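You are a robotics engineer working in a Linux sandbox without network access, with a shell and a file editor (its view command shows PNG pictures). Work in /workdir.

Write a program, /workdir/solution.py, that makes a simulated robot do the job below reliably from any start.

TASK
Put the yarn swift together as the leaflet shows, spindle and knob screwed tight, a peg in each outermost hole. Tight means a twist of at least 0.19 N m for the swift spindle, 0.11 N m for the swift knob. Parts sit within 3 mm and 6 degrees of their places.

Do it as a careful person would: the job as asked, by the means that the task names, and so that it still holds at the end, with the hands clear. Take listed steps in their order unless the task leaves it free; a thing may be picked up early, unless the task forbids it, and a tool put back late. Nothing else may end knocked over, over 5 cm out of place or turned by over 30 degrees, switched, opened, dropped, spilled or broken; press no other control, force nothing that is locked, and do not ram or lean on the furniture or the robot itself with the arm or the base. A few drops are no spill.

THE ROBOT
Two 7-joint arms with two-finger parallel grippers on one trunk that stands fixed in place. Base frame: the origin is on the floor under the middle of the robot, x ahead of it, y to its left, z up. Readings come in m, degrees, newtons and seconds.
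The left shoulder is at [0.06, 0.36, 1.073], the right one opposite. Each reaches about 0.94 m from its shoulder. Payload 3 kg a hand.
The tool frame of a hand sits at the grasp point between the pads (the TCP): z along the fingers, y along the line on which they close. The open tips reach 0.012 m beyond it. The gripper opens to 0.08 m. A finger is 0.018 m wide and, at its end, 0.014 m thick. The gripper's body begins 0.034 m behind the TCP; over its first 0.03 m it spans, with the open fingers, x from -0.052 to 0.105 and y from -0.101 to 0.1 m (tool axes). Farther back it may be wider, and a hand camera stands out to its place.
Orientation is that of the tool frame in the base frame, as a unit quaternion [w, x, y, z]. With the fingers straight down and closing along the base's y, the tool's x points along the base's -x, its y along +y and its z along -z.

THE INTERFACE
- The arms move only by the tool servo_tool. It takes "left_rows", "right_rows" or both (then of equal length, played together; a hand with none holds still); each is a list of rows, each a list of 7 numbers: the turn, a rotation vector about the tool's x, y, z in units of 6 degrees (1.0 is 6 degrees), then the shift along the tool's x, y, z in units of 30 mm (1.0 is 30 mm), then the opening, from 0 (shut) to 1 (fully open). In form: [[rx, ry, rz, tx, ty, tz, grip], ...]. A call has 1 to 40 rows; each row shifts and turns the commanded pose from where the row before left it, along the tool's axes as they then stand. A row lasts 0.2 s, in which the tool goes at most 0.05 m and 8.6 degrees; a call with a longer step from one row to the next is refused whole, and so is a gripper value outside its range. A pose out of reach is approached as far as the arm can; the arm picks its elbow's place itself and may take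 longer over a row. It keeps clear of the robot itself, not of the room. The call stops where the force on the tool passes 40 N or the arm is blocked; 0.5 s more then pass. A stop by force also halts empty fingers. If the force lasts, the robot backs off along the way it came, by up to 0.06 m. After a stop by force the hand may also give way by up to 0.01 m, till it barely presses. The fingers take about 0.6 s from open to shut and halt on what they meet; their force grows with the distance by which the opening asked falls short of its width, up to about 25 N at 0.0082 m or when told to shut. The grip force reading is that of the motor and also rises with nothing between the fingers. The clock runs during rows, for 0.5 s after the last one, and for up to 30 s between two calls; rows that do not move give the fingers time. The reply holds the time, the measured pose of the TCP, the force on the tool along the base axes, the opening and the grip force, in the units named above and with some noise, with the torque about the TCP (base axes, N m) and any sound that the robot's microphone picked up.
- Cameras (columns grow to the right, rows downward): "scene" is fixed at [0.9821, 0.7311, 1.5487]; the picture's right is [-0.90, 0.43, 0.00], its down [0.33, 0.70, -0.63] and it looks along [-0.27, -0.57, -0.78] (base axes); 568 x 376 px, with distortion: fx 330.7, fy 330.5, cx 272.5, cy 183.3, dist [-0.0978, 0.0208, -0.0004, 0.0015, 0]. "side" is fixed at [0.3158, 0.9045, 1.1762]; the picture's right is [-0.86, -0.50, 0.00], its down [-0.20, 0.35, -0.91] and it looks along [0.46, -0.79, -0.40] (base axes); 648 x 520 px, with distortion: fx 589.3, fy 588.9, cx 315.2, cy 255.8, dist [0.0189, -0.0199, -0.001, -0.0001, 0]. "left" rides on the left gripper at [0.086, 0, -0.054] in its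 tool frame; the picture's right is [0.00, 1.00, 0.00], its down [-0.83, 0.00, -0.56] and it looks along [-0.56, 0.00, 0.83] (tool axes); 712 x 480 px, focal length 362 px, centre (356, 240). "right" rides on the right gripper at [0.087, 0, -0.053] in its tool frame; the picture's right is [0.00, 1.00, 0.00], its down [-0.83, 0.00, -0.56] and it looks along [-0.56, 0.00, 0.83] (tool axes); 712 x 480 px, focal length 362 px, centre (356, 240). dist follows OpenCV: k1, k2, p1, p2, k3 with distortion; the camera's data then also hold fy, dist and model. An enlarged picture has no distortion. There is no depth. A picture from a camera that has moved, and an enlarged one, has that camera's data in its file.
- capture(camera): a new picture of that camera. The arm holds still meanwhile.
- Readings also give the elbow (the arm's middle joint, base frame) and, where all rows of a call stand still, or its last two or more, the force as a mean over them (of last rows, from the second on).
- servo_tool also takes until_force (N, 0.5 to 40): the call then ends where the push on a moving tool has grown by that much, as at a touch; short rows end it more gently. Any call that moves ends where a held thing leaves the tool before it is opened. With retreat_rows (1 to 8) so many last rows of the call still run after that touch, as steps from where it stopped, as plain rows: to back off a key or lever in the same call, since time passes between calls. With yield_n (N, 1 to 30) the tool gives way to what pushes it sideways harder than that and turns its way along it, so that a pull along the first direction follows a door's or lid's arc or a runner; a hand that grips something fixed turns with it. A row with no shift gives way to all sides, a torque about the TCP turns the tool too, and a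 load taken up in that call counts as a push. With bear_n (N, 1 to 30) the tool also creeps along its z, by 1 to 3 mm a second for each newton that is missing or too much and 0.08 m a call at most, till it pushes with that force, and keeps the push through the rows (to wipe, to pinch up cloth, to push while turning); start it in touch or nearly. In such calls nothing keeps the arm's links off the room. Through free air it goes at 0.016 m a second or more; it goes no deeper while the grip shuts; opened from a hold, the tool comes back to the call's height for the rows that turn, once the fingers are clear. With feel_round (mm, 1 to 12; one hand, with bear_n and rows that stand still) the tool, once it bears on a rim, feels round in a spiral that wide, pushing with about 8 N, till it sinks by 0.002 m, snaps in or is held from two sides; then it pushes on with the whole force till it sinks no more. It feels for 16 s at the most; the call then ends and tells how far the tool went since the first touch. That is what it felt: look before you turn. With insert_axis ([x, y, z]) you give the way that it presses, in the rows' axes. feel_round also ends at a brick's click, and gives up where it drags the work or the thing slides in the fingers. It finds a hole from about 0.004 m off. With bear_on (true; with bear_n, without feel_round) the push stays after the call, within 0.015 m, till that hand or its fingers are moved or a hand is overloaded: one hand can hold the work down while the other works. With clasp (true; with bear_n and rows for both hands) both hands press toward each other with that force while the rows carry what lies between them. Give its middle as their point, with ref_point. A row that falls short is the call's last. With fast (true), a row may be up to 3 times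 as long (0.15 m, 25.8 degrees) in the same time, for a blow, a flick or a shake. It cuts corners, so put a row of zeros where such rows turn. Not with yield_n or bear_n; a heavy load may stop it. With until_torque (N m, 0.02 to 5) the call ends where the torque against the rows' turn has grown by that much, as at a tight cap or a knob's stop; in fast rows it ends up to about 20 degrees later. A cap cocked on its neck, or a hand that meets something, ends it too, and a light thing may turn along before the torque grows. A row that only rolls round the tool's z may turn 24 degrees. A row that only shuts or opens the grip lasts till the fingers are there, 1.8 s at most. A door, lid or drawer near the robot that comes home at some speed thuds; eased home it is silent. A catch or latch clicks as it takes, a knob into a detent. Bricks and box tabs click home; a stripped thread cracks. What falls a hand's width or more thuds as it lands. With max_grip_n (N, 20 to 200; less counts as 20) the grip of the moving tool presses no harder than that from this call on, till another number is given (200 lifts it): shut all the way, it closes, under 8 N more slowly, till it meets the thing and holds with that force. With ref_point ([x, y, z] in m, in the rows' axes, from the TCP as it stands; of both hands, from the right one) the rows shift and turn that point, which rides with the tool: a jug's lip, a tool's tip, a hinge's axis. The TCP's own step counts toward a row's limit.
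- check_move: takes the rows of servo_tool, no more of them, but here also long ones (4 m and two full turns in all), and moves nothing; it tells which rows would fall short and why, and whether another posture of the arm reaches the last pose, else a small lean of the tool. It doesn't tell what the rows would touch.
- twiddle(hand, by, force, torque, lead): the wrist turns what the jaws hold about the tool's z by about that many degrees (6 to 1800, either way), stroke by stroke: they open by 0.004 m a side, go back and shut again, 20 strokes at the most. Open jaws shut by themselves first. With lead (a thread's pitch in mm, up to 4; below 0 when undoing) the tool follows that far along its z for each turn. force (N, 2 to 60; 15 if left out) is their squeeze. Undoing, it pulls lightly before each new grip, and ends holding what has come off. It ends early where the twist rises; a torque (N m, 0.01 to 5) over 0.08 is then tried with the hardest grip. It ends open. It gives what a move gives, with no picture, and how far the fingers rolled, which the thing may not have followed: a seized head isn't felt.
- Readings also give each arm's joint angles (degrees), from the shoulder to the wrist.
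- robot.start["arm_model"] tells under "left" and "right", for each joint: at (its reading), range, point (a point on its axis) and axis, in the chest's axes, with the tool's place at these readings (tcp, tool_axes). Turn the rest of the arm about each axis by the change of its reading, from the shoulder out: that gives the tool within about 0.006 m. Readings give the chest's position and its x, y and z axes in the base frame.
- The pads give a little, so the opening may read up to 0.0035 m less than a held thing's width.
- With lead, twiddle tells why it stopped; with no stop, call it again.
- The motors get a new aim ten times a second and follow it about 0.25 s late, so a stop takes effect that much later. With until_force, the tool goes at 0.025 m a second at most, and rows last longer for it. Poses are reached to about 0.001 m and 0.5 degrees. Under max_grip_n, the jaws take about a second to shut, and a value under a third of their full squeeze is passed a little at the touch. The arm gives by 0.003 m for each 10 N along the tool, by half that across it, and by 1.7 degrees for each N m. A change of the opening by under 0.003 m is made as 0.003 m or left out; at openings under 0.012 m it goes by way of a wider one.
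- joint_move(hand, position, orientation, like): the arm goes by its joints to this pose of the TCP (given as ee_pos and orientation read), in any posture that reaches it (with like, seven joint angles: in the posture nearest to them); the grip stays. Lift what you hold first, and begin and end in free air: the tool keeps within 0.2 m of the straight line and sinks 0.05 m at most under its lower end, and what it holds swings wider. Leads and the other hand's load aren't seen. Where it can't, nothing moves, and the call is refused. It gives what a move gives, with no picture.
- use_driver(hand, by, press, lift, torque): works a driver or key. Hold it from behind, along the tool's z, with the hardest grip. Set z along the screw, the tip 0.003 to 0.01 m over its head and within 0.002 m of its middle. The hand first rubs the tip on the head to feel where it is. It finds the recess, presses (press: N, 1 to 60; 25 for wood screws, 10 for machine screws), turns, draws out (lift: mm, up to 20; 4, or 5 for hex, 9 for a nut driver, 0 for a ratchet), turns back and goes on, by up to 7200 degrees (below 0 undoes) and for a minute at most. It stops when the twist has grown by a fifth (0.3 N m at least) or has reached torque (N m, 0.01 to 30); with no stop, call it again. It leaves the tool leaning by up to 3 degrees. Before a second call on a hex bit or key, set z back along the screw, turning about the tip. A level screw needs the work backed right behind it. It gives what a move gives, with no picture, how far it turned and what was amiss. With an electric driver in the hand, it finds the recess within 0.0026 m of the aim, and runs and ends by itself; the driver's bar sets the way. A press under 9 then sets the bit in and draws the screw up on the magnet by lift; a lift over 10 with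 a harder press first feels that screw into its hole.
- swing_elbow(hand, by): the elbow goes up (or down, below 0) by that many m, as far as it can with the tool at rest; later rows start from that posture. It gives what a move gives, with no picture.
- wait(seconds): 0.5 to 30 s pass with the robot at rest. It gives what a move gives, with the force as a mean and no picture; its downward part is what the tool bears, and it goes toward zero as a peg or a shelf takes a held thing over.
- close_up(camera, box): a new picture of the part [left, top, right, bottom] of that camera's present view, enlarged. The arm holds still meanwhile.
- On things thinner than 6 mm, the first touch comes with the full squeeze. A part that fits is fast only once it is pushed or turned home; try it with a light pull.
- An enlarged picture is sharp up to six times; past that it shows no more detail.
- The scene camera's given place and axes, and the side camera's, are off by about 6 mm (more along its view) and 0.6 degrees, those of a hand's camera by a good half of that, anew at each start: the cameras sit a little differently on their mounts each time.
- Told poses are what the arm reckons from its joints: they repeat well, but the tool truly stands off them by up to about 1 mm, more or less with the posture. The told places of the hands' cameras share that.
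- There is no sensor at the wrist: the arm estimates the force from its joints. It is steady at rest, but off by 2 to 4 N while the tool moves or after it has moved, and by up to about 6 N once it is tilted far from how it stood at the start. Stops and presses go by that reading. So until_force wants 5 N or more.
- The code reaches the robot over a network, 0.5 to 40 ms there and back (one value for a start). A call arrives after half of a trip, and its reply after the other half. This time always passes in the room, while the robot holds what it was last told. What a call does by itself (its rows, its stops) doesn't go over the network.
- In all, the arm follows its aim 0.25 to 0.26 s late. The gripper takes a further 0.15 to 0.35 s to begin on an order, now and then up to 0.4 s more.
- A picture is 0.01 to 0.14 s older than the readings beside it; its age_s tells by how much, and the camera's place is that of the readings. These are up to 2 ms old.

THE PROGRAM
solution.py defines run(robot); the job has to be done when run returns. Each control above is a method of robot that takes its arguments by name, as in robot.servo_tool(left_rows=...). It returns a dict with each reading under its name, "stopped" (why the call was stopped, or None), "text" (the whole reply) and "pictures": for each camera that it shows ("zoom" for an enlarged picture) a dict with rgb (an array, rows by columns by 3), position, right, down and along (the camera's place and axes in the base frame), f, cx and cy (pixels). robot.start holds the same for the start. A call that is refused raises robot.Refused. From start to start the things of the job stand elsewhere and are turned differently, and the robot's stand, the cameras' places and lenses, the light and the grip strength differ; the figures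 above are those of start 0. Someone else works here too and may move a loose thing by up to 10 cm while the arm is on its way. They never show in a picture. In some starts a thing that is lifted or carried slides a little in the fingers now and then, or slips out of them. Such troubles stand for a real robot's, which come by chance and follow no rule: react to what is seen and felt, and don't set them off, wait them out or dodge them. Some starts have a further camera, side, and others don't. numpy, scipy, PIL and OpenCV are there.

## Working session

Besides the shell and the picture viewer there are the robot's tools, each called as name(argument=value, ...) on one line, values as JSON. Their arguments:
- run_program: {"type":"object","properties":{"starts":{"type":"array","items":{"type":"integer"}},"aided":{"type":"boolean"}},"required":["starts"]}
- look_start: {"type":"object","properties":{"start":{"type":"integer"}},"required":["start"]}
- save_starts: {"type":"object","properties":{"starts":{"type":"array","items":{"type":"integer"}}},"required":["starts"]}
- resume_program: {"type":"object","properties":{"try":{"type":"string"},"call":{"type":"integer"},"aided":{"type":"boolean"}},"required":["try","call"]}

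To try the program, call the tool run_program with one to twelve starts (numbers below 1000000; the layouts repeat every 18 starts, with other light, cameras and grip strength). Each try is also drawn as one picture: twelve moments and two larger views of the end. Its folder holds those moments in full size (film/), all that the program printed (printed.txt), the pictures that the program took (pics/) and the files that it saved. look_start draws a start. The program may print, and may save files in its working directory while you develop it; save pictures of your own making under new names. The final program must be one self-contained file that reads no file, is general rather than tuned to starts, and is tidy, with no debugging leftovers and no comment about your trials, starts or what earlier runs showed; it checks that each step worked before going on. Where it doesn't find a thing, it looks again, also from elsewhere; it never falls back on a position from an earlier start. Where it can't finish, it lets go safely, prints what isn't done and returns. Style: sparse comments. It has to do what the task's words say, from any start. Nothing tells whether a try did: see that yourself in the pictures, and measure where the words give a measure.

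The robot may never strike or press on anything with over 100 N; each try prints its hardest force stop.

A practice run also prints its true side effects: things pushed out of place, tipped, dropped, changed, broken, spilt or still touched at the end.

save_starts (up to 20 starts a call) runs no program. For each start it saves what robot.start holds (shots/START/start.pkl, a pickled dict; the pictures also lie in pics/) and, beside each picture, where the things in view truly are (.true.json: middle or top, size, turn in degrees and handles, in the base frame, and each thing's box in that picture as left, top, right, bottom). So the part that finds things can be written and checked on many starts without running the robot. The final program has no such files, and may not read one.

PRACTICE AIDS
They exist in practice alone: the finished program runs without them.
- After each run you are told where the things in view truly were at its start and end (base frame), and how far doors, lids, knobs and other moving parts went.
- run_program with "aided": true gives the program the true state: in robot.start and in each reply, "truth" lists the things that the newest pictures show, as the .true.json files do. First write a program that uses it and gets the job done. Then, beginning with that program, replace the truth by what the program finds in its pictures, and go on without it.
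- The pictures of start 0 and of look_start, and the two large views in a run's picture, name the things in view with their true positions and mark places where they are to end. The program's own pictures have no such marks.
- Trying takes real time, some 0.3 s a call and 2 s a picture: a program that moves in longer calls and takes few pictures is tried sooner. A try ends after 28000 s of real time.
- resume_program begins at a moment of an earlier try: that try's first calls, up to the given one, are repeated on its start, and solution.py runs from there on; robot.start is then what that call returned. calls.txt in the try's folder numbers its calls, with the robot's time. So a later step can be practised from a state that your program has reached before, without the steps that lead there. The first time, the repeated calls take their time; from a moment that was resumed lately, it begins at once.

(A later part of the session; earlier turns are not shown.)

```bash
cd /workdir; cat dev/src/c_arm.py dev/src/e_scene.py
```

```text
# ---------------------------------------------------------------- the arms

class Arm:
    def __init__(self, robot, side):
        self.robot, self.side = robot, side
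        self.load = self.held = self.grasp = None
        self.lens, self.white = np.eye(4), np.ones(3)
        start, model = robot.start, robot.start['arm_model'][side]
        chest = pose(np.array(start['chest axes']).T, start['chest position'])
        self.at, self.limits = np.radians(model['at']), np.radians(model['range'])
        self.pivots, self.axes = carry(chest, np.array(model['point'])), unit(np.array(model['axis']) @ chest[:3, :3].T)
        self.tcp = chest @ pose(np.array(model['tool_axes']).T, model['tcp'])
        self.sign = 1 if side == 'left' else -1
        self.rest = flat(0.47, self.sign * 0.44, TOP + 0.3) @ DOWN
        self.read(start)
        self.mount = inv(self.T) @ camera_pose(start['pictures'][side])
        self.grip = min(1.0, self.opening / 0.08)

    def read(self, reply):
        w, x, y, z = reply[self.side + '_orientation']
        self.T = pose(Rotation.from_quat([x, y, z, w]).as_matrix(), reply[self.side + '_ee_pos'])
        self.opening = reply[self.side + '_grip_width']
        if self.load:
            part, self.load.T = self.load, self.T @ self.held
            if self.opening < self.grasp.width - 4.5 * MM:
                part.T, self.load = part.lay, None
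                raise Trouble(f'the {part.kind} slipped out of the fingers')
        return reply

    def mid_roll(self, T):
        """The roll about the vertical in the middle of the wrist's travel, at this place (degrees)."""
        out = T[:3, 3] - 0.2 * T[:3, 2] - self.pivots[0]
        return np.degrees(self.sign * self.limits[6].mean() + np.arctan2(out[1], out[0]))

    def angles(self, T):
        """Roll about the vertical, within the wrist's travel, and the lean of the fingers (degrees)."""
        tilt, middle = swing(-Z, T[:3, 2]), self.mid_roll(T)
        roll = middle + wrap(heading(inv(tilt) @ T @ DOWN) - middle)
        return np.r_[roll, Rotation.from_matrix(tilt[:3, :3]).as_rotvec(degrees=True)[:2]]

    def strain(self, poses):
        """How hard each tool pose is on the arm: 0 when easy, infinite when out of reach."""
        poses = np.asarray(poses).reshape(-1, 4, 4)
        n, strain = len(poses), np.full(len(poses), np.inf)
        out = poses[:, :3, 3] - 0.21 * poses[:, :3, 2] - self.pivots[0]
        near = norm(out, axis=1) < 0.81
        if not near.any():
            return strain
        poses, out, n = poses[near], out[near], near.sum()
        azimuth = np.arctan2(out[:, 1], out[:, 0])
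        x = poses[:, :3, 0] - (poses[:, 2, 0] / (poses[:, 2, 2] - 1.001))[:, None] * (poses[:, :3, 2] - Z)
        middle = self.limits[6].mean()
        easy = np.tile(np.radians([0.0, 30, 0, 100, 0, 50, 0]), (n, 1))
        easy[:, 0] = -self.sign * azimuth
        easy[:, 6] = middle + wrap(self.sign * (np.arctan2(-x[:, 1], -x[:, 0]) - azimuth) - middle, 2 * np.pi)
        lo, hi = self.limits[:, 0] + np.radians([5, 5, 5, 24, 5, 7, 5]), self.limits[:, 1] - np.radians(5)
        q = np.clip(easy, lo, hi)
        skews = np.cross(np.eye(3), self.axes[:, None])
        for i in range(22):
            R, t, J = np.tile(np.eye(3), (n, 1, 1)), np.zeros((n, 3)), np.zeros((n, 6, 7))
            for j, (K, pivot, axis) in enumerate(zip(skews, self.pivots, self.axes)):
                J[:, :3, j], J[:, 3:, j] = R @ pivot + t, R @ axis
                a = (q[:, j] - self.at[j])[:, None, None]
                R = R @ (np.eye(3) + np.sin(a) * K + (1 - np.cos(a)) * (K @ K))
                t = J[:, :3, j] - R @ pivot
            p = R @ self.tcp[:3, 3] + t
            J[:, :3] = np.cross(J[:, 3:], p[:, :, None] - J[:, :3], axis=1)
            J[:, 3:] *= 0.25
            miss = Rotation.from_matrix(poses[:, :3, :3] @ (R @ self.tcp[:3, :3]).transpose(0, 2, 1)).as_rotvec()
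            miss = np.hstack([poses[:, :3, 3] - p, 0.25 * miss])
            pull = 0.2 * (easy - q) * [1, 1, 1, 0, 1, 1, 0] * (i < 14)
            free = miss[..., None] - J @ pull[..., None]
            step = (J.transpose(0, 2, 1) @ np.linalg.solve(J @ J.transpose(0, 2, 1) + 3e-4 * np.eye(6), free))[..., 0]
            q = np.clip(q + np.clip(step + pull, -0.4, 0.4), lo, hi)
        slack = np.degrees(np.minimum(q - lo, hi - q))
        cost = (np.maximum(0, 1 - slack / [20, 20, 20, 30, 20, 20, 15]) ** 2).sum(1) * 3
        strain[near] = np.where(norm(miss, axis=1) < MM, cost, np.inf)
        return strain

    def path(self, a, b, stride=0.04, degrees=8.0):
        """Poses from a to b on a straight line, rolling the way that the wrist can."""
        first, last = self.angles(a), self.angles(b)
        if Rotation.from_matrix((inv(a) @ b)[:3, :3]).magnitude() < 0.4:
            last[0] = first[0] + wrap(last[0] - first[0])
        change = last - first
        n = int(max(1, np.ceil(norm(b[:3, 3] - a[:3, 3]) / stride), np.ceil((abs(change[0]) + norm(change[1:])) / degrees)))
        poses = []
        for t in np.arange(1, n + 1) / n:
            roll, *tilt = first + t * change
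            place = a[:3, 3] + t * (b[:3, 3] - a[:3, 3])
            poses.append(twist(np.r_[place, np.radians(tilt), 0]) @ turn(Z, roll) @ DOWN)
        return poses

    def row(self, step=np.eye(4)):
        rotation = Rotation.from_matrix(step[:3, :3]).as_rotvec(degrees=True)
        return [float(v) for v in (*rotation / 6, *step[:3, 3] / 0.03, self.grip)]

    def play(self, rows, **options):
        """Plays the rows and returns why they stopped, if they did."""
        for i in range(0, len(rows), 40):
            stopped = self.read(self.robot.servo_tool(**{self.side + '_rows': rows[i:i + 40]}, **options))['stopped']
            if stopped:
                return stopped
        return None

    def follow(self, poses, rest=0, **options):
        steps = [inv(a) @ b for a, b in zip([self.T] + poses, poses)]
        return self.play([self.row(step) for step in steps] + [self.row()] * rest, **options)

    def go(self, goal, stride=0.04, degrees=8.0, rest=0, **options):
        return self.follow(self.path(self.T, goal, stride, degrees), rest, **options)

    def off(self, goal):
        """Distance to a pose, with a degree counted as a millimetre."""
        return max(norm(goal[:3, 3] - self.T[:3, 3]),
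                   np.degrees(Rotation.from_matrix((inv(goal) @ self.T)[:3, :3]).magnitude()) * MM)

    def settle(self, goal, within=0.6 * MM):
        for _ in range(3):
            if self.off(goal) < within or self.go(goal, 0.02, rest=1):
                break

    def rise(self, height):
        return self.go(shift(z=height) @ self.T, 0.015)

    def roll(self, degrees):
        n = int(abs(degrees) / 20) + 1
        self.play([self.row(turn(Z, -degrees / n))] * n)

    def jaws(self, opening):
        self.grip = float(np.clip(opening / 0.08, 0, 1))
        self.play([self.row()] * 2)

    def clamp(self, width):
        self.jaws(0)
        if not -3.5 * MM < self.opening - width < 1.5 * MM:
            raise Trouble('the fingers did not close on the part')

    def release(self, opening):
        self.load = None
        self.jaws(opening)

    def look(self, *details):
        """A picture, followed by an enlargement for each set of points."""
        self.play([self.row()])
        views = [View(self.robot.capture(camera=self.side)['pictures'][self.side], self)]
        for points in details:
            pixels, size = views[0].project(points)[0], views[0].size
            lo, hi = np.clip(pixels.min(0) - 20, 0, size), np.clip(pixels.max(0) + 20, 0, size)
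            half = size * np.clip(((hi - lo) / size).max(), 0.25, 0.6) / 2
            middle = np.clip((lo + hi) / 2, half, size - half)
            box = [int(v) for v in (*middle - half, *middle + half)]
            views.append(View(self.robot.close_up(camera=self.side, box=box)['pictures']['zoom'], self))
        return views


# ---------------------------------------------------------------- what stands where

STEPS = ('foot', 'spindle', 'ring', 'lower arm', 'upper arm', 'knob', 'peg', 'peg', 'peg', 'peg')
HEIGHT = {'foot': 0, 'spindle': 0.0329, 'ring': 0.035, 'lower arm': 0.054, 'upper arm': 0.054, 'knob': 0.075}
ENTRY = {'foot': 0.022, 'spindle': 0.016, 'ring': 0.0465, 'lower arm': 0.0265, 'upper arm': 0.018, 'knob': 0.008,
         'peg': 0.012}  # height over its seat at which a part first meets the swift
THREAD = {'spindle': 0.0045, 'knob': 0.007}
ROTOR = ('lower arm', 'upper arm', 'peg')


class Scene:
    def __init__(self, arms):
        self.arms, self.board, self.rack, self.base = arms, Part('board'), Part('rack'), Part('base')
        self.stand, self.rotor, self.loose = [self.base], [], [Part(kind) for kind in STEPS]

    def parts(self, *but):
        return [p for p in (self.rack, *self.stand, *self.rotor, *self.loose) if p.T is not None and p not in but]

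    def obstacles(self, *but):
        """The parts, and round the board the room that the leaflet and other things on the table may take."""
        slope = self.board.T @ shift(0.215, 0, -0.01) @ turn(Y, 32)
        sides = [span(-400, 400, s * 390, s * 600, -9, h) for s, h in ((1, 38), (-1, -8))]
        return bulk(self.parts(*but)) + placed(sides, self.board.T) + placed([span(0, 99, -450, 450, 0, 340)], slope)

    def arrange(self):
        """Sets the swift level, and its rotor on the spindle."""
        for group, z in ((self.stand, 0.011), (self.rotor, 0.065)):
            if group:
                fix = flat(*self.base.p[:2], TOP + z, heading(group[0].T)) @ inv(group[0].T)
                for part in group:
                    part.T = fix @ part.T

    def spin(self):
        return heading(inv(self.base.T) @ self.rotor[0].T) if self.rotor else 0.0

    def seats(self, kind):
        if kind == 'peg':
            holes = [bar_.T @ shift(x, 0, 0.042) for bar_ in self.rotor[:2] for x in (-0.16, 0.16)]
            return [T for T in holes if all(norm(T[:3, 3] - peg.p) > 0.03 for peg in self.rotor[2:])]
        return [self.base.T @ flat(0, 0, HEIGHT[kind], {'foot': 90, 'upper arm': 90 + self.spin()}.get(kind, 0))]

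    def seat_of(self, part):
        """The free seat nearest to the part, turned as the part is, as far as the seat allows."""
        seat = min(self.seats(part.kind), key=lambda T: norm(T[:3, 3] - part.p))
        if part.kind in BARS:
            return max(alike(part.kind, seat), key=lambda T: T[:3, 0] @ part.T[:3, 0])
        return pose((swing(part.T[:3, 2], seat[:3, 2]) @ part.T)[:3, :3], seat[:3, 3])

    def misfit(self, part):
        """How far the part is beside and over its seat, and turned from it (degrees)."""
        off = inv(self.seat_of(part)) @ part.T
        return norm(off[:2, 3]), off[2, 3], np.degrees(Rotation.from_matrix(off[:3, :3]).magnitude())

    def seated(self, part, height=0.0):
        """Whether the part is on its seat, or at most that high over it."""
        beside, over, turned_ = self.misfit(part)
        return beside < 2.2 * MM and -3 * MM < over < height + 2 * MM and turned_ < (3 if part.kind in BARS else 6)

    def add(self, part):
        self.arrange()
        part.T = self.seat_of(part)
        self.loose.remove(part)
        (self.rotor if part.kind in ROTOR else self.stand).append(part)

    def ghosts(self, *kinds):
        return [Part(kind, self.seats(kind)[0]) for kind in kinds if any(p.kind == kind for p in self.loose)]

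    def sockets(self, kind):
        """Poses in the rack's free holes."""
        if kind not in ('peg', 'spindle'):
            return []
        holes = [self.rack.T @ shift(x, 0, {'peg': 0.045, 'spindle': 0.0384}[kind]) for x in np.arange(-0.12, 0.13, 0.06)]
        return [T for T in holes if all(norm(T[:2, 3] - p.p[:2]) > 0.02 or p.p[2] > T[2, 3] + 0.02 for p in self.parts(self.rack))]

    def free_places(self, part):
        """Poses in which the part could be laid down on the board, clear of all else and of the swift to be."""
        kind = part.kind
        turns = {'ring': [np.eye(4)], 'knob': [np.eye(4)] + [turn(Z, a) @ turn(Y, 90) for a in range(0, 360, 90)] * int(lean(part.T) > 120)}
        tilt = {'spindle': 102, 'peg': 87}.get(kind, 0)
        turns = turns.get(kind) or [turn(Z, a) @ turn(Y, tilt) for a in range(0, 360 if tilt else 180, 45)]
        spots = [carry(self.board.T, np.array([x, y, 0])) for x in np.arange(-0.15, 0.11, 0.05) for y in np.arange(-0.25, 0.31, 0.05)]
        poses = np.array([shift(*spot[:2], rest_height(kind, R)) @ R for spot in spots for R in turns])
        poses = poses[[overhang(self.board, carry(T, part.shape.corners)).max() == 0 for T in poses]]
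        room = gaps(poses, part.shape.bulk, self.obstacles(part) + bulk(self.ghosts('foot') * (kind != 'foot')), 0.06)
        best = np.argsort(norm(poses[:, :2, 3] - self.board.p[:2] + (0.12, 0.08), axis=1) - 5 * room)
        return list(poses[[i for i in best if room[i] > 0.015][:12 * len(turns) + 12]])

    def refit(self, views, reach=5):
        """Fits the swift to the views. Returns how well it fits where its parts are to be seen."""
        self.arrange()
        others, before = self.parts(), self.base.T
        search(Body(self.stand, (9,) * 6), views[:1], others, (reach, reach, 0, 0, 0, reach / 2))
        hits = [refine(Body(self.stand, (3, 3, 1.5, 0.25, 0.25, 2)), views, others)[1]]
        if len(self.stand) > 1:  # the foot has play in its notch
            groups = self.stand[1:2], self.stand[:1] + self.stand[2:]
            hits = [fit(Body(group, (0.3, 0.3, 0.05, 0.02, 0.02, 0.2)), views, others, (4, 3))[1] for group in groups]
        for part in self.rotor:
            part.T = self.base.T @ inv(before) @ part.T
        if self.rotor:
            search(Body(self.rotor, (9,) * 6), views[:1], others, (0, 0, 0, 0, 0, 2 * reach))
            hits.append(refine(Body(self.rotor, (1.5, 1.5, 1.5, 0.7, 0.7, 3)), views, others)[1])
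        return share(np.concatenate(hits), 40)

    def track(self, views, reach=5):
        before = [part.T for part in self.stand + self.rotor]
        if self.refit(views, reach) < 0.5:
            for part, T in zip(self.stand + self.rotor, before):
                part.T = T
            raise Trouble('the swift is not where it was')

    def find_swift(self, views):
        """Finds the swift as far as it is built: where it was, or else wherever there is a walnut bar."""
        group, before, best = self.stand + self.rotor, self.base.T, (0.0, None)
        shape = [inv(before) @ part.T for part in group]
        spots = patches('base', views, self.loose, self.board, (0.26, 0.04), np.arange(0, 180, 2), 2)
        starts = [before] + [flat(*p, before[2, 3], heading(before) + wrap(a - heading(before), 90)) for p, a in spots]
        for start, spin in itertools.product(starts, (0, 45, -45, 90) if self.rotor else (0,)):
            if best[0] < 0.75:
                for part, T in zip(group, shape):
                    part.T = start @ turn(Z, spin * (part in self.rotor)) @ T
                self.refit(views, 20)
                best = max(best, (self.refit(views), [part.T for part in group]), key=lambda b: b[0])
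        for part, T in zip(group, best[1] if best[0] > 0.55 else before @ np.array(shape)):
            part.T = T
        if best[0] <= 0.55:
            raise Trouble('the swift was not found')

    def refit_load(self, arm, views):
        """Finds how the part lies between the fingers. Returns how well it fits."""
        part, others, tool = arm.load, self.parts(), views[0].tool
        frame = tool @ turn(Y, np.degrees(np.arctan2(arm.held[0, 2], arm.held[2, 2])))
        best, facets = (0.0, tool @ arm.held), 15 * (part.kind in THREAD)
        for slide in (0, 5, 14):
            if best[0] < 0.85:
                part.T = tool @ arm.held
                search(Body([part], (9,) * 6, frame), views[:1], others, (slide, 0, slide, 0, 2 * slide, 0))
                search(Body([part], (9,) * 6, part.T), views, others, (0, 0, 0, 0, 0, facets))
                score = agreement(part, *refine(Body([part], (1.5, 0.3, 1.5, 0.7, 2, 0.7 + facets), frame), views, others))
                best = max(best, (score - slide / 200, part.T), key=lambda b: b[0])
        arm.held = inv(tool) @ best[1]
        part.T = arm.T @ arm.held
        return best[0]

    def find(self, part, views):
        """Finds a loose part anew, unless it is still where it was."""
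        if part.T is None or recognise(part, views, self.parts(), 8) < 0.78:
            part.T, seats = None, []
            if part.kind == self.loose[0].kind and part is not self.base:
                seats = [seat @ shift(z=THREAD.get(part.kind, 0) / 2) for seat in self.seats(part.kind)]
            if part.kind in BARS:
                score, T = find_bar(part.kind, views, self.parts(), self.board, seats)
            else:
                score, T = find_small(part.kind, views, self.parts(), self.board, self.sockets(part.kind) + seats)
            part.T = T if score > 0.6 else None
        part.lay = part.T

    def take_in(self, views):
        """Brings all places up to date from pictures of the whole board."""
        if self.board.T is None:
            self.board.T = find_board(views)
            self.rack.T = self.board.T @ shift(y=-0.33)
            body = Body([self.board, self.rack], (20, 20, 0.1, 0.01, 0.01, 2))
            search(body, views, [], (20, 20, 0, 0, 0, 1))
            if share(fit(body, views, [], (8, 6, 4, 3))[1]) < 0.35:
                self.board.T = self.rack.T = None
                raise Trouble('the board was not found')
        grid = np.array([(x, y, 0) for x in np.arange(-0.18, 0.19, 0.02) for y in np.arange(-0.3, 0.36, 0.02)])
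        wood = carry(self.board.T, grid)
        for arm in self.arms:
            own = [view for view in views if view.arm is arm]
            colours = [view.sample(view.rgb, view.project(wood[view.open_to(wood, [])])[0][None])[0] for view in own]
            arm.white = np.median(np.vstack(colours), 0) if own else arm.white
        for view in views:
            anchor(view, [self.board, self.rack], self.parts())
        if len(self.stand) == 1:
            self.find(self.base, views)
        else:
            self.find_swift(views)
        if self.base.T is None:
            raise Trouble('the base was not found')
        self.arrange()
        for part in sorted(self.loose, key=lambda p: (p.kind not in BARS, p.kind != 'peg')):
            self.find(part, views)
```

```bash
cd /workdir; cat dev/src/b_see.py dev/src/b_see2.py
```

```text
# ---------------------------------------------------------------- fitting shapes to pictures

def camera_pose(picture):
    R = Rotation.from_matrix(np.column_stack([picture[k] for k in ('right', 'down', 'along')]))
    return pose(R.as_matrix(), picture['position'])


class View:
    def __init__(self, picture, arm):
        self.arm, self.opening = arm, arm.opening
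        self.rgb = cv2.GaussianBlur(np.asarray(picture['rgb'], np.float32), (0, 0), 0.6)
        self.told = camera_pose(picture)
        self.tool = self.told @ inv(arm.mount)
        self.f, self.centre = picture['f'], np.array([picture['cx'], picture['cy']]) - 0.5
        self.size = np.array(self.rgb.shape[1::-1])
        self.fix, self.maps, self.tints = np.eye(4), None, None

    @property
    def T(self):
        return self.fix @ self.told @ self.arm.lens

    def project(self, points):
        q = carry(inv(self.T), points)
        return self.centre + self.f * q[..., :2] / np.maximum(q[..., 2:], 1e-3), q[..., 2]

    def slopes(self, points):
        """How the pixels of these points go with their places: n x 2 x 3."""
        q = carry(inv(self.T), points)
        R = self.T[:3, :3].T
        return (R[:2] - q[:, :2, None] / q[:, 2:, None] * R[2]) * (self.f / q[:, 2:, None])

    def ground(self, pixels, z):
        ray = np.column_stack([(np.atleast_2d(pixels) - self.centre) / self.f, np.ones(len(np.atleast_2d(pixels)))])
        ray = ray @ self.T[:3, :3].T
        return self.T[:3, 3] + ray * ((z - self.T[2, 3]) / np.minimum(ray[:, 2:], -1e-3))

    def sample(self, image, pixels):
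        pixels = pixels.astype(np.float32)
        if not pixels.size:
            return np.zeros(pixels.shape[:-1] + image.shape[2:], np.float32)
        return cv2.remap(image, pixels[..., 0], pixels[..., 1], cv2.INTER_LINEAR, borderMode=cv2.BORDER_REPLICATE)

    def open_to(self, points, parts, own=()):
        """Which points are in the picture and behind neither the hand nor any of the parts."""
        pixels, depth = self.project(points)
        seen = (depth > 0.02) & ((pixels > 3) & (pixels < self.size - 4)).all(1)
        covers = [(Shape(fingers(self.opening + MM)), self.fix @ self.tool, MM)] * all(p.kind != 'pads' for p in own)
        covers += [(p.shape, p.T, -0.2 * MM) for p in {*parts, *own} if p.T is not None]
        for shape, T, skin in covers:
            back, at = inv(T), np.flatnonzero(seen)
            seen[at] = ~shape.hides(carry(back, points[at]), carry(back, self.T[:3, 3]), skin)
        return seen

    def edges(self, group, others):
        """Points about 3 px apart on the group's visible edges, and the edges' normals in the picture."""
        found = [p.shape.edges(carry(inv(p.T), self.T[:3, 3])) for p in group]
        points = np.vstack([carry(p.T, e[0]) for p, e in zip(group, found)])
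        steps = np.vstack([e[1] @ p.T[:3, :3].T for p, e in zip(group, found)])
        along = self.project(points + steps)[0] - self.project(points)[0]
        keep = np.diff(np.cumsum(np.minimum(norm(along, axis=1) / 3, 1)) // 1, prepend=0) > 0
        keep[keep] = self.open_to(points[keep], others, group)
        return points[keep], unit(along[keep])[:, ::-1] * [1, -1]

    def free_of(self, parts):
        """A mask of the pixels that neither the fingers nor the parts cover."""
        mask = np.ones(self.size[::-1], np.uint8)
        for T, half in placed(fingers(self.opening), self.fix @ self.tool) + bulk(parts):
            pixels, depth = self.project(carry(T, SIGNS * (half + 2 * MM)))
            if depth.min() > 0.01:
                cv2.fillConvexPoly(mask, cv2.convexHull(pixels.astype(np.int32)), 0)
        return mask

    def tint(self, name):
        """Which pixels have this colour, judged against the colour of the board."""
        if self.tints is None:
            log = np.log((cv2.GaussianBlur(self.rgb, (0, 0), 0.8) + 6) / (self.arm.white + 6))
            light, warm, yellow = log.mean(2), log[..., 0] - log[..., 1], log[..., 1] - log[..., 2]
            red, brass = (warm - 0.6 * yellow > 0.42) & (warm > 0.33), (yellow - warm > 0.42) & (warm > -0.1)
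            walnut = ((warm - 0.75 * yellow > 0.075) & (light < -0.17) | (light < -1) & (warm > 0)) & ~red & ~brass
            beech = (warm + 0.12 * light > 0.045) & (light > -0.8) & ~walnut & ~red & ~brass
            self.tints = {'red': red, 'brass': brass, 'walnut': walnut, 'beech': beech, 'teal': warm < -0.5}
        return self.tints[name].astype(np.float32)

    def edge_maps(self):
        """How much each pixel looks like a sharp edge, for eight directions."""
        if self.maps is None:
            gx, gy = (cv2.Sobel(self.rgb, cv2.CV_32F, *d, scale=1 / 8) for d in ((1, 0), (0, 1)))
            light = cv2.GaussianBlur(self.rgb.mean(2), (0, 0), 3) + 25
            self.maps = []
            for a in np.arange(8) * np.pi / 8:
                g = contrast(gx * np.float32(np.cos(a)) + gy * np.float32(np.sin(a))) / light
                g = g * g / (g * g + 0.035 ** 2)
                self.maps.append(cv2.GaussianBlur(g, (0, 0), 0.8) - cv2.GaussianBlur(g, (0, 0), 5) * 0.7)
            self.maps = np.array(self.maps)
        return self.maps

    def offsets(self, points, normals, reach):
        """For each point, how far along its normal the picture's edge lies, and how clear that is."""
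        s = np.arange(-reach - 2, reach + 2.01, 0.5)
        line_ = self.project(points)[0][:, None] + s[:, None] * normals[:, None]
        side = (normals[:, ::-1] * [1, -1])[:, None]
        colour = sum(self.sample(self.rgb, line_ + k * side) for k in (-1.2, 0, 1.2)) / 3
        g = contrast(colour[:, 4:] - colour[:, :-4]) / 2
        s, rows = s[2:-2], np.arange(len(points))
        g /= colour.mean((1, 2))[:, None] + 25
        peak = (g[:, 1:-1] >= g[:, :-2]) & (g[:, 1:-1] > g[:, 2:])
        clear = g[:, 1:-1] / (g[:, 1:-1] + 0.04)
        i = np.argmax(peak * clear * np.exp(-(s[1:-1] / reach) ** 2), axis=1)
        a, b, c = g[rows, i], g[rows, i + 1], g[rows, i + 2]
        offset = s[i + 1] + 0.25 * np.clip((a - c) / np.minimum(a - 2 * b + c, -1e-9), -2, 2)
        return offset, peak[rows, i] * b ** 2 / (b ** 2 + 0.025 ** 2)


def contrast(change):
    """Size of a change of colour; a change of hue counts for more than one of brightness."""
    grey = change.mean(-1)
    return np.sqrt(grey ** 2 + 3 * ((change - grey[..., None]) ** 2).mean(-1))


class Body:
    """Parts that move as one in a fit, free by sigma (mm and degrees) along and about a frame's axes."""

    def __init__(self, parts, sigma, frame=None):
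        self.parts = parts
        self.frame = shift(*parts[0].p) if frame is None else frame
        self.sigma = np.r_[np.array(sigma[:3]) * MM, np.radians(sigma[3:])] + 1e-7
        self.first, self.xi = [p.T for p in parts], np.zeros(6)

    def move(self, step):
        self.xi = self.xi + step
        for part, T in zip(self.parts, self.first):
            part.T = self.frame @ twist(self.xi) @ inv(self.frame) @ T

    def levers(self, points):
        return levers(self.frame @ shift(*self.xi[:3]), points)


def levers(frame, points):
    """How points go with a small shift and turn in the frame's axes: n x 3 x 6."""
    axes = frame[:3, :3].T
    turns = np.cross(axes[None], (points - frame[:3, 3])[:, None])
    return np.concatenate([np.broadcast_to(axes, turns.shape), turns], 1).transpose(0, 2, 1)


def search(body, views, others, reach):
    """Tries shifts and turns up to reach (mm and degrees) and keeps the one that fits the edges best."""
    reach = np.r_[np.array(reach[:3]) * MM, np.radians(reach[3:])]
    sets = []
    for view in views:
        points, normals = view.edges(body.parts, others)
        pick = slice(None, None, 1 + len(points) // 350)
        points, normals = points[pick], normals[pick]
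        if len(points):
            bins = np.round(np.arctan2(normals[:, 1], normals[:, 0]) * 8 / np.pi).astype(int) % 8
            sets.append((view, view.project(points)[0], view.slopes(points) @ body.levers(points), bins))
    if not sets:
        return 0.0
    rate = np.sqrt(np.mean(np.vstack([(s[2] ** 2).sum(1) for s in sets]), axis=0))
    pitch = 1.6
    while np.prod(2 * np.ceil(reach * rate / pitch) + 1) > 30000:
        pitch *= 1.1
    grid = [np.linspace(-r, r, 2 * int(np.ceil(r * k / pitch)) + 1) for r, k in zip(reach, rate)]
    trials = np.stack(np.meshgrid(*grid, indexing='ij'), -1).reshape(-1, 6).astype(np.float32)
    score = np.zeros(len(trials))
    for view, pixels, slope, bins in sets:
        maps = view.edge_maps()
        for i in range(0, len(trials), 3000):
            u, v = (np.clip(trials[i:i + 3000] @ slope[:, k].T.astype(np.float32) + (pixels[:, k] + 0.5).astype(np.float32),
                            0, view.size[k] - 1).astype(np.int32) for k in (0, 1))
            score[i:i + 3000] += maps[bins, v, u].sum(1)
    score *= 1 - 0.04 * ((trials / (reach + 1e-9)) ** 2).sum(1)
    body.move(trials[np.argmax(score)])
    return score.max() / (10 + sum(len(s[1]) for s in sets))


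def fit(body, views, others, reaches=(4, 3, 2)):
    """Settles the body on the edges in the views. Returns its edge points and how well each found an edge."""
    prior = body.sigma ** -2.0
    for reach in reaches:
        found = []
        for view in views:
            points, normals = view.edges(body.parts, others)
            if len(points):
                slope = (normals[:, None] @ view.slopes(points) @ body.levers(points))[:, 0]
                found.append((points, slope, *view.offsets(points, normals, reach)))
        if not found:
            return np.zeros((0, 3)), np.zeros(0)
        points, J, gaps, clear = (np.concatenate(column) for column in zip(*found))
        step = np.zeros(6)
        for scale in np.geomspace(reach, reach / 3.5, 6):
            weight = clear / (1 + ((gaps - J @ step) / scale) ** 2) ** 2 / 4
            step = np.linalg.solve((J.T * weight) @ J + np.diag(prior), J.T @ (weight * gaps) - prior * body.xi)
        body.move(step)
    return points, clear * (np.abs(gaps - J @ step) < 1.3)


def refine(body, views, others):
    """Fits the body to the whole picture and then to its enlargements as well."""
    found = fit(body, views[:1], others)
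    return fit(body, views, others, (6, 4, 3)) if len(views) > 1 else found


def share(hits, fewest=12):
    return hits.sum() / max(len(hits), fewest)


def agreement(part, points, hits):
    """How well a part's edges were found. A bar must match crosswise too, or it could lie anywhere along its line."""
    if part.kind not in BARS:
        return share(hits)
    crosswise = np.abs(carry(inv(part.T), points)[:, 1]) < part.shape.corners[:, 1].max() - 2 * MM
    return min(share(hits, 40), share(hits[crosswise]) + 0.2)


def colour_share(part, views, others):
    name, core = COLOURS[part.kind]
    points, hits = carry(part.T, core), [np.zeros(0)]
    for view in views:
        seen = points[view.open_to(points, [p for p in others if p is not part])]
        if len(seen):
            hits.append(view.sample(view.tint(name), view.project(seen)[0][None])[0])
    return share(np.concatenate(hits), 2)


# ---------------------------------------------------------------- finding things

def top_map(views, image_of, middle, z, half, cell):
    """The mean of the views' images as seen from above on the plane z (rows go along y)."""
    ticks = np.arange(-half, half, cell)
    points = np.stack(np.broadcast_arrays(middle[0] + ticks, middle[1] + ticks[:, None], z), -1)
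    total = weight = 0
    for view in views:
        image, mask = image_of(view)
        pixels, depth = view.project(points)
        valid = view.sample(mask, pixels) * (depth > 0) * ((pixels > 0) & (pixels < view.size - 1)).all(-1)
        total, weight = total + valid * view.sample(image, pixels), weight + valid
    return (total / np.maximum(weight, 1)).astype(np.float32)


def rectangles(image, middle, cell, size, rim, headings, count):
    """The places and headings where a rectangle stands out most from its rim."""
    n, inner = len(image), [2 * int(s / cell / 2) + 1 for s in size]
    outer, peaks = [k + 2 * round(rim / cell) for k in inner], []
    for angle in headings:
        M = cv2.getRotationMatrix2D((n / 2, n / 2), float(angle), 1)
        turned_ = cv2.warpAffine(image, M, (n, n))
        inside, whole = (cv2.boxFilter(turned_, -1, tuple(k), normalize=False, borderType=cv2.BORDER_CONSTANT)
                         for k in (inner, outer))
        score = inside / np.prod(inner) - 0.7 * (whole - inside) / (np.prod(outer) - np.prod(inner))
        for _ in range(count):
            _, best, _, (u, v) = cv2.minMaxLoc(score)
            peaks.append((best, middle[:2] + (cv2.invertAffineTransform(M) @ [u, v, 1] - n / 2) * cell, angle))
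            cv2.rectangle(score, (u - inner[0] // 2, v - inner[1] // 2), (u + inner[0] // 2, v + inner[1] // 2), -9, -1)
    kept = []
    for best, p, angle in sorted(peaks, key=lambda peak: -peak[0]):
        apart = [np.abs(carry(inv(flat(*q, 0, a)), np.r_[p, 0]))[:2] > np.array(size) * 0.7 for _, q, a in kept]
        if all(d.any() or abs(wrap(angle - k[2], 180)) > 30 for d, k in zip(apart, kept)) and len(kept) < count:
            kept.append((best, p, angle))
    return kept


def find_board(views):
    def warmth(view):
        log = np.log(view.rgb + 6)
        bright = view.rgb[..., 1] > 0.6 * np.percentile(view.rgb[..., 1], 85)
        warm = log[..., 0] - log[..., 1]
        return np.clip(warm - np.percentile(warm[bright], 75) + 0.15, -0.12, 0.12) * bright, view.free_of([])
    middle = np.array([0.75, 0.1])
    image = top_map(views, warmth, middle, TOP, 0.7, 4 * MM)
    _, p, angle = rectangles(image, middle, 4 * MM, (0.39, 0.74), 0.02, np.arange(-20, 20.1, 1), 1)[0]
    return flat(*p, TOP, angle)


def anchor(view, parts, others):
    """Corrects the view's camera so that the parts, taken as one, fit its picture."""
    body = Body(parts, (8, 8, 8, 0.5, 0.5, 1), shift(*view.ground(view.centre, TOP)[0]))
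    search(body, [view], others, (14, 14, 12, 0, 0, 0))
    score = share(fit(body, [view], others, (8, 6, 4, 3, 2))[1])
    view.fix = body.frame @ inv(twist(body.xi)) @ inv(body.frame) @ view.fix
    body.move(-body.xi)
    return score


def calibrate(view):
    """Finds how the camera sits on its mount from the open finger pads, and returns how well they fit."""
    pads = Part('pads', view.tool)
    body = Body([pads], (5, 5, 5, 0.3, 0.3, 0.3), view.tool)
    search(body, [view], [], (11, 11, 13, 0, 0, 0))
    score = share(fit(body, [view], [], (4, 3, 2, 2))[1])
    if score > 0.7:
        view.arm.lens = inv(view.told) @ view.tool @ inv(pads.T) @ view.T
    return score


def pivot(part):
    """A frame at the part's thick place: upright, with x along it if it lies."""
    axis = part.T[:3, 0 if part.kind in BARS else 2]
    return flat(*carry(part.T, COLLAR * (part.kind == 'spindle')), np.degrees(np.arctan2(axis[1], axis[0])))


def rest_height(kind, R):
    return TOP - (SHAPES[kind].corners @ R[2, :3]).min()


def locate(part, views, others, reach=6):
    """Refits a loose part within reach (mm) of where it is thought to be, and returns how well it fits."""
    facets = 15 * (part.kind in ('knob', 'spindle'))
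    if part.kind in BARS:
        search(Body([part], (9,) * 6, pivot(part)), views, others, (reach, reach, 0, 0, 0, reach / 2))
        return agreement(part, *fit(Body([part], (3, 3, 0.7, 0.1, 0.1, 2), pivot(part)), views, others))
    lying = 45 < lean(part.T) < 135
    search(Body([part], (9,) * 6, pivot(part)), views, others, (reach, reach, 0, 0, reach * lying, 1.5 * reach * lying))
    if facets:
        search(Body([part], (9,) * 6, part.T), views, others, (0, 0, 0, 0, 0, facets))
    steady = 2 if part.kind == 'peg' else 8
    score = share(fit(Body([part], (3, 3, 2, 9, 9, 9) if lying else (3, 3, 2, steady, steady, facets), pivot(part)), views, others)[1])
    if lean(part.T) < 7 and part.kind in ('ring', 'knob'):
        part.T = flat(*part.p, heading(part.T))
        score = share(fit(Body([part], (2, 2, 1, 0.1, 0.1, facets)), views, others)[1])
    return score


def relocate(part, views, others):
    """Like locate; a bar that fits less than well is also tried further along its line."""
    start = part.T
    best = locate(part, views, others), part.T
    for slide in np.arange(-0.1, 0.101, 0.01) if part.kind in BARS and 0.2 < best[0] < 0.82 else ():
        part.T = start @ shift(slide)
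        best = max(best, (locate(part, views, others) - 0.05, part.T), key=lambda b: b[0])
    part.T = best[1]
    return best[0]


def recognise(part, views, others, reach):
    """Like locate, but the colour has to be right as well."""
    return locate(part, views, others, reach) * min(1, colour_share(part, views, others) / 0.4)


def overhang(board, points):
    return norm(np.maximum(np.abs(carry(inv(board.T), points)[..., :2]) - (0.195, 0.37), 0), axis=-1)


def patches(kind, views, others, board, size, headings, count):
    """Places on and round the board where the kind's colour fills a rectangle of this size."""
    ticks = np.arange(-0.55, 0.55, 2.5 * MM)
    near = overhang(board, board.p + np.stack(np.broadcast_arrays(ticks, ticks[:, None], 0), -1))
    image = top_map(views, lambda v: (v.tint(COLOURS[kind][0]), v.free_of(others)), board.p, TOP + 0.013, 0.55, 2.5 * MM)
    image *= np.clip(1 - near / 0.16, 0, 1)
    return [(p, a) for strength, p, a in rectangles(image, board.p, 2.5 * MM, size, 0.015, headings, count) if strength > 0.12]


def find_bar(kind, views, others, board, seats):
    """The best pose for a bar: on a seat, or flat where its colour is and its notch shows the right way up."""
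    size, best = np.ptp(SHAPES[kind].corners, axis=0), (0.0, None)
    for trial in [Part(kind, seat) for seat in seats]:
        best = recognise(trial, views, others, 8), trial.T
    for p, angle in patches(kind, views, others, board, size[:2], np.arange(0, 180, 2), 4):
        trials = [Part(k, flat(*p, TOP + size[2] / 2, angle)) for k in (kind, TWINS[kind])]
        search(Body(trials[:1], (9,) * 6, pivot(trials[0])), views, others, (45, 18, 0, 0, 0, 2))
        score, detail = recognise(trials[0], views, others, 4) - 2 * overhang(board, trials[0].p), []
        trials[1].T = trials[0].T
        for trial in trials:
            points, hits = fit(Body([trial], (0.1,) * 6), views, others, (2,))
            detail.append(share(hits[norm(points - trial.p, axis=1) < 0.8 * size[1]], 30))
        if detail[0] > detail[1] and score > best[0]:
            best = score, trials[0].T
    return best


def stances(kind):
    """The ways in which a small part may rest, as rotations."""
    def around(tilts, step):
        return [turn(Z, a) @ turn(Y, tilt) for tilt in tilts for a in range(0, 360, step)]
    return {'spindle': around([102], 15), 'peg': around([87], 15),
            'ring': [np.eye(4)] + around([28], 45) + around([90], 20)[:9],
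            'knob': [np.eye(4), turn(X, 180)] + around([28], 45) + around([90], 30)}[kind]


def find_small(kind, views, others, board, sockets):
    """The best pose for a small part: at a patch of its colour, or standing in one of the sockets."""
    guesses, side = list(sockets), {'spindle': 0.018, 'peg': 0.014}.get(kind, 0.03)
    for spot, _ in patches(kind, views, others, board, (side, side), [0], 4):
        trials = [Part(kind, flat(*(spot - carry(R, COLOURS[kind][1].mean(0))[:2]),
                                  rest_height(kind, R) - 0.004 * (0 < lean(R) < 45)) @ R) for R in stances(kind)]
        reach = (30 if kind == 'peg' else 9, 9, 0, 0, 0, 0)
        scores = [search(Body([t], (9,) * 6, pivot(t)), views, others, reach) for t in trials]
        guesses += [trials[k].T for k in {0, *np.argsort(scores)[-3:]}]
    best = 0.0, None
    for T in guesses:
        trial = Part(kind, T)
        score = recognise(trial, views, others, 4) - 2 * overhang(board, trial.p)
        score += 0.06 * (lean(trial.T) < 1 and score > 0.5)
        best = max(best, (score, trial.T), key=lambda b: b[0])
    return best
```

```bash
cd /workdir; cat dev/wrap.py dev/lim.py dev/build.sh dev/off.py dev/tr.sh dev/ed.py; python3 dev/t11.py 0 spindle
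```

```text
# ======== development wrapper ========
import time as _time, pickle as _pickle, traceback as _tb, sys as _sys
np.set_printoptions(precision=1, suppress=True, linewidth=200)
_F = open('trace.txt', 'w')
def _log(*a): print(*a, file=_F, flush=True)
_NAMES = {'cross foot': 'foot', 'swift spindle': 'spindle', 'spacer ring': 'ring', 'swift knob': 'knob', 'swift base': 'base', 'yarn peg': 'peg'}
class Logged:
    def __init__(s, robot):
        s.r, s.start, s.Refused, s.n, s.t, s.truth, s.npic = robot, robot.start, robot.Refused, 0, 0, [], 0
        s.rec = open('replies.pkl', 'wb'); _pickle.dump(robot.start, s.rec)
    def __getattr__(s, name):
        def call(**kw):
            r = getattr(s.r, name)(**kw); s.n += 1
            if r.get('truth'): s.truth = r['truth']
            slim = dict(r); slim['pictures'] = {k: {**p, 'rgb': cv2.imencode('.png', np.asarray(p['rgb'], np.uint8))[1]} for k, p in (r.get('pictures') or {}).items()}
            _pickle.dump((name, kw, slim), s.rec); s.rec.flush()
            o = f'   {s.n} {name[:7]}'; s.npic += len(slim['pictures'])
            for side in ('left', 'right'):
                if (side + '_rows' in kw or kw.get('hand') == side) and side + '_ee_pos' in r:
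                    s.t = r['t']
                    o += f" {side[0].upper()}{len(kw.get(side + '_rows', []))} p{np.round(np.array(r[side + '_ee_pos']) * 1000, 1).tolist()} F{r[side + '_wrist_force']} M{r[side + '_moment']} w{r[side + '_grip_width'] * 1000:.1f}/{r[side + '_finger_force']} q{[round(v) for v in r[side + '_joint angles']]} t{r['t']}"
            o += ' ' + ' '.join(f'{k}={v}' for k, v in kw.items() if not k.endswith('_rows'))
            tail = [l for l in r['text'].split('\n') if not l.startswith(('t:', 'left_', 'right_', 'chest')) and 'stops so far' not in l and 'joints allow' not in l]
            if name not in ('capture', 'close_up'): o += ' | ' + ' | '.join(tail)
            else: o += f' pic#{s.npic}'
            _log(o.replace(', ', ','))
            return r
        return call
_R = None
def _err(part):
    if part is None or part.T is None: return 'none'
    c = [np.array(t['centre']) for t in _R.truth if _NAMES.get(t['name'], t['name']) == part.kind]
    o = f'{part.kind}{part.p * 1000} h{heading(part.T):.1f} l{lean(part.T):.1f}'
    return o + (f' err{(part.p - min(c, key=lambda q: norm(q - part.p))) * 1000}' if c else '')
def _show(v):
    if isinstance(v, Part): return _err(v)
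    if isinstance(v, Arm): return v.side + (f'<{_err(v.load)}>' if v.load else '')
    if isinstance(v, Move): return f"{v.arm.side} c{v.cost:.1f} grip{v.grip.T[:3, 3] * 1000} t{v.grip.tilt} roll{v.arm.angles(v.pick)[0]:.0f} seat={v.seat}"
    if isinstance(v, (float, np.floating)): return f'{v:.4g}'
    if isinstance(v, tuple): return '(' + ' '.join(map(_show, v)) + ')'
    if isinstance(v, Scene): return _err(v.base) + (f' spin{v.spin():.1f}' if v.base.T is not None else '')
    if isinstance(v, (str, int, bool)): return str(v)
    return ''
def _trace(owner, name, enter=False, extra=None):
    f = getattr(owner, name) if owner else globals()[name]
    def g(*a, **k):
        t0 = _time.process_time()
        if enter: _log(f'>> {name} [{_R.n} t{_R.t}]', *map(_show, a))
        try: r = f(*a, **k)
        except Trouble as e:
            _log(f'!! {name}: {e}'); raise
        if not enter: _log(f'== {name}', *map(_show, a), '->', _show(r), extra(*a) if extra else '', f'cpu{_time.process_time() - t0:.1f}')
        return r
    if owner: setattr(owner, name, g)
    else: globals()[name] = g
for _n in ('survey', 'step', 'fetch', 'lay_down', 'put_back', 'hand_over', 'mate', 'screw', 'tighten', 'turn_rotor', 'finish', 'let_go', 'park'):
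    if hasattr(Job, _n): _trace(Job, _n, True)
for _n in ('route', 'gauge', 'hindrance', 'twist_on'): _trace(Job, _n)
for _n in ('refit', 'find'): _trace(Scene, _n)
_trace(Scene, 'refit_load', extra=lambda s, a, v: f'held{(a.held @ a.grasp.T)[:3, 3] * 1000}{Rotation.from_matrix((a.held @ a.grasp.T)[:3, :3]).as_rotvec(degrees=True)}')
_trace(None, 'calibrate')
_locate = locate
def locate(part, views, others, reach=6):
    r = _locate(part, views, others, reach)
    if _sys._getframe(2).f_code.co_name not in ('find_bar', 'find_small', 'find'): _log('== locate', _err(part), f'{r:.2f}')
    return r
_S = open('snaps.pkl', 'wb'); _J = []
_vinit = View.__init__
def _vi(s, picture, arm):
    _vinit(s, picture, arm); s.no = _R.n
View.__init__ = _vi
_jinit = Job.__init__
def _ji(s, robot):
    _J.append(s); _jinit(s, robot)
Job.__init__ = _ji
def _snap(name, views, part=None, arm=None):
    sc = _J[0].scene; allp = [sc.board, sc.rack, *sc.stand, *sc.rotor, *sc.loose]
    _pickle.dump(dict(name=name, n=_R.n, truth=_R.truth, views=[(v.no, v.arm.side, v.arm.lens, v.arm.white, v.arm.mount, v.opening, v.fix) for v in views],
        parts=[(p.kind, p.T) for p in allp], ns=len(sc.stand), nr=len(sc.rotor), part=allp.index(part) if part in allp else None,
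        arm=arm and (arm.side, arm.T, arm.held, arm.grasp and dict(arm.grasp.__dict__))), _S); _S.flush()
def _snapper(owner, name, pick):
    f = getattr(owner, name) if owner else globals()[name]
    def g(*a, **k):
        if _sys._getframe(1).f_code.co_name not in ('find_bar', 'find_small', 'find'): _snap(name, *pick(*a))
        return f(*a, **k)
    if owner: setattr(owner, name, g)
    else: globals()[name] = g
_snapper(Scene, 'refit_load', lambda s, a, v, *r: (v, a.load, a))
_snapper(Scene, 'refit', lambda s, v, *r: (v,))
_snapper(Scene, 'take_in', lambda s, v, *r: (v,))
_snapper(None, 'locate', lambda p, v, *r: (v, p))
_run = run
def run(robot):
    global _R
    _R = Logged(robot); t0 = _time.time()
    try: _run(_R)
    except Exception:
        _log(_tb.format_exc()); print(_tb.format_exc()[-900:])
    print(f'calls {_R.n} pics {_R.npic} sim {_R.t} real {_time.time() - t0:.0f} cpu {_time.process_time():.0f}')
_nt=[0]; _sv=Job.survey
def _survey(s):
    _nt[0]+=1
    if _nt[0]>4: raise RuntimeError('stop: too many troubles')
    return _sv(s)
Job.survey=_survey
cd /workdir; cat dev/src/[a-y]_*.py > solution.py
if [ "$1" != clean ]; then cat dev/wrap.py "$@" >> solution.py; fi
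python3 -m py_compile solution.py
import glob,json,pickle,sys,os
for f in sorted(glob.glob('/workdir/dev/src/[a-y]_*.py')): exec(compile(open(f).read(),f,'exec'))
np.set_printoptions(precision=3,suppress=True,linewidth=170)
NAMES={'cross foot':'foot','swift spindle':'spindle','spacer ring':'ring','lower arm':'lower arm','upper arm':'upper arm','swift knob':'knob','swift base':'base','yarn peg':'peg','swift board':'board'}
class FakeArm:
    def __init__(s,side): s.side=side; s.lens=np.eye(4); s.mount=MOUNT[side]; s.white=np.ones(3); s.T=np.eye(4); s.opening=0.08
def mount(pic,tool): return inv(tool)@pose(np.column_stack([pic[k] for k in('right','down','along')]),pic['position'])
def tool_of(r,side):
    q=r[side+'_orientation']; return pose(Rotation.from_quat([*q[1:],q[0]]).as_matrix(),r[side+'_ee_pos'])
_s=pickle.load(open('/workdir/shots/0/start.pkl','rb'))
MOUNT={k:mount(_s['pictures'][k],tool_of(_s,k)) for k in('left','right')}
def load_view(path,arm,opening=0.08):
    pic=json.load(open(path[:-4]+'.json')); pic['rgb']=cv2.imread(path)[...,::-1]
    arm.T=pose(np.column_stack([pic[k] for k in('right','down','along')]),pic['position'])@inv(MOUNT[arm.side]); arm.opening=opening
    return View(pic,arm)
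def true_parts(s):
    T={}
    for f in glob.glob(f'/workdir/shots/{s%18}/pics/*.true.json'):
        for t in json.load(open(f))['things']:
            if t['name'] in NAMES: T[(t['name'],tuple(t['centre']))]=t
    out=[]
    for (n,c),t in sorted(T.items()):
        k=NAMES[n]
        if k=='board': continue
        if k=='base': out+=[Part('board',flat(c[0],c[1],TOP)),Part('rack',flat(c[0],c[1]-0.33,TOP))]
        out.append(Part(k,flat(*c,t['yaw']))); out[-1].true=t
    return out
def draw(view,parts,others=(),scale=1,colour=(0,255,0)):
    im=np.ascontiguousarray(np.clip(view.rgb[...,::-1],0,255).astype(np.uint8)); im=cv2.resize(im,None,fx=scale,fy=scale,interpolation=cv2.INTER_CUBIC)
    for p in parts:
        if p.T is None: continue
        P,n=view.edges([p],list(parts)+list(others))
        if not len(P): continue
        gap,st=view.offsets(P,n,2)
        for (u,v),g,s_ in zip((view.project(P)[0]+0.5)*scale-0.5,gap,st):
            cv2.circle(im,(int(u*16),int(v*16)),12,colour if abs(g)<1.3 and s_>0.4 else (255,0,255),-1,cv2.LINE_AA,4)
    return im

def load_all(path):
    out=[]; f=open(path,'rb')
    while True:
        try: out.append(pickle.load(f))
        except EOFError: return out
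_RUNS={}
def snaps(run):
    if run not in _RUNS: _RUNS[run]=(load_all(f'/workdir/runs/{run}/replies.pkl'),load_all(f'/workdir/runs/{run}/snaps.pkl'))
    return _RUNS[run][1]
class Snap:
    def __init__(s,run,d):
        s.d=d; s.n=d['n']; s.name=d['name']; arms={k:FakeArm(k) for k in('left','right')}; s.views=[]
        for no,side,lens,white,mnt,opening,fix in d['views']:
            a=arms[side]; a.lens,a.white,a.mount,a.opening=lens,white,mnt,opening
            pic=dict(list(_RUNS[run][0][no][2]['pictures'].values())[0]); pic['rgb']=cv2.imdecode(pic['rgb'],1)
            s.views.append(View(pic,a)); s.views[-1].fix=fix
        s.scene=sc=Scene(tuple(arms.values())); P=[Part(k,T) for k,T in d['parts']]
        sc.board,sc.rack,sc.base=P[:3]; sc.stand=P[2:2+d['ns']]; sc.rotor=P[2+d['ns']:2+d['ns']+d['nr']]; sc.loose=P[2+d['ns']+d['nr']:]
        s.part=P[d['part']] if d['part'] is not None else None
        if d['arm']:
            side,T,held,g=d['arm']; s.arm=a=arms[side]; a.T,a.held,a.load=T,held,s.part; a.grasp=Grip(1,0,0,0); a.grasp.__dict__.update(g)
    def err(s,part):
        c=[np.array(t['centre']) for t in s.d['truth'] if NAMES.get(t['name'],t['name'])==part.kind]
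        return (part.p-min(c,key=lambda q:norm(q-part.p)))*1000 if c else np.full(3,np.nan)
def snap(run,n,name): return Snap(run,[d for d in snaps(run) if d['n']==n and d['name']==name][0])
# usage: tr.sh RUN [from-call] [to-call] [v]
awk -v a=${2:-0} -v b=${3:-99999} -v v=${4:-0} '/^   [0-9]+ /{n=$1} n>=a && n<=b { if ($0 ~ /^   [0-9]+ /) { if (v || $0 ~ /stopped|went|crack|thud|click/) print } else print }' /workdir/runs/$1/trace.txt | grep -v "^== find\|^== calibrate\|^== hindrance" | sed -E 's/ +/ /g; s/\[ /[/g; s/^== (refit_load|misfit) base\[[^]]*\] h[^ ]* l[^ ]* (err\[[^]]*\] )?spin[^ ]*/== \1/; s/ cpu[0-9.]*//; s/servo_t //; s/stopped in row ([0-9]+) \((left|right) hand\): the force on the tool changed by as much as was asked.*/FORCE@\1/' | cut -c1-${W:-170}
def sub(p,*pairs):
    p='/workdir/dev/src/'+p; s=open(p).read()
    for a,b in pairs:
        assert s.count(a)==1,(p,a[:80],s.count(a))
        s=s.replace(a,b)
    open(p,'w').write(s)
def between(p,a,b=None):
    s=open('/workdir/dev/src/'+p).read(); i=s.index(a); return s[i:s.index(b,i)] if b else s[i:]
[ 0.591 -0.085  0.74 ] [-0.656 -0.717 -0.235] [('spindle', array([ 0.591, -0.085])), ('ring', array([0.578, 0.221])), ('upper arm', array([0.755, 0.493])), ('knob', array([0.813, 0.012]))]
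0 fl-97 Linf Rinf rac-19 out-33
-80 fl2 L0.0 R3.0 
-80 fl2 L0.0 R3.0 
-102 fl4 L0.0 R1.7 
-102 fl4 L0.0 R1.7 
-112 fl3 L0.0 R0.8 
-112 fl3 L0.0 R0.8 
-125 fl2 L0.0 R0.4 
-125 fl2 L0.0 R0.4 
80 fl2 L1.3 R0.0 
80 fl2 L1.3 R0.0 
102 fl4 L0.0 R0.0 
102 fl4 L0.0 R0.0 
112 fl3 L0.0 R0.0 
112 fl3 L0.0 R0.0 
125 fl2 L0.0 R0.0 
125 fl2 L0.0 R0.0 
-102 fl2 L0.0 R2.0 
-102 fl2 L0.0 R2.1 
-102 fl2 L0.0 R2.2 
102 fl2 L0.0 R0.0 
102 fl2 L0.0 R0.0 
102 fl2 L0.0 R0.0 
90 fl14 L0.0 R0.0 
90 fl14 L0.0 R0.0 
```

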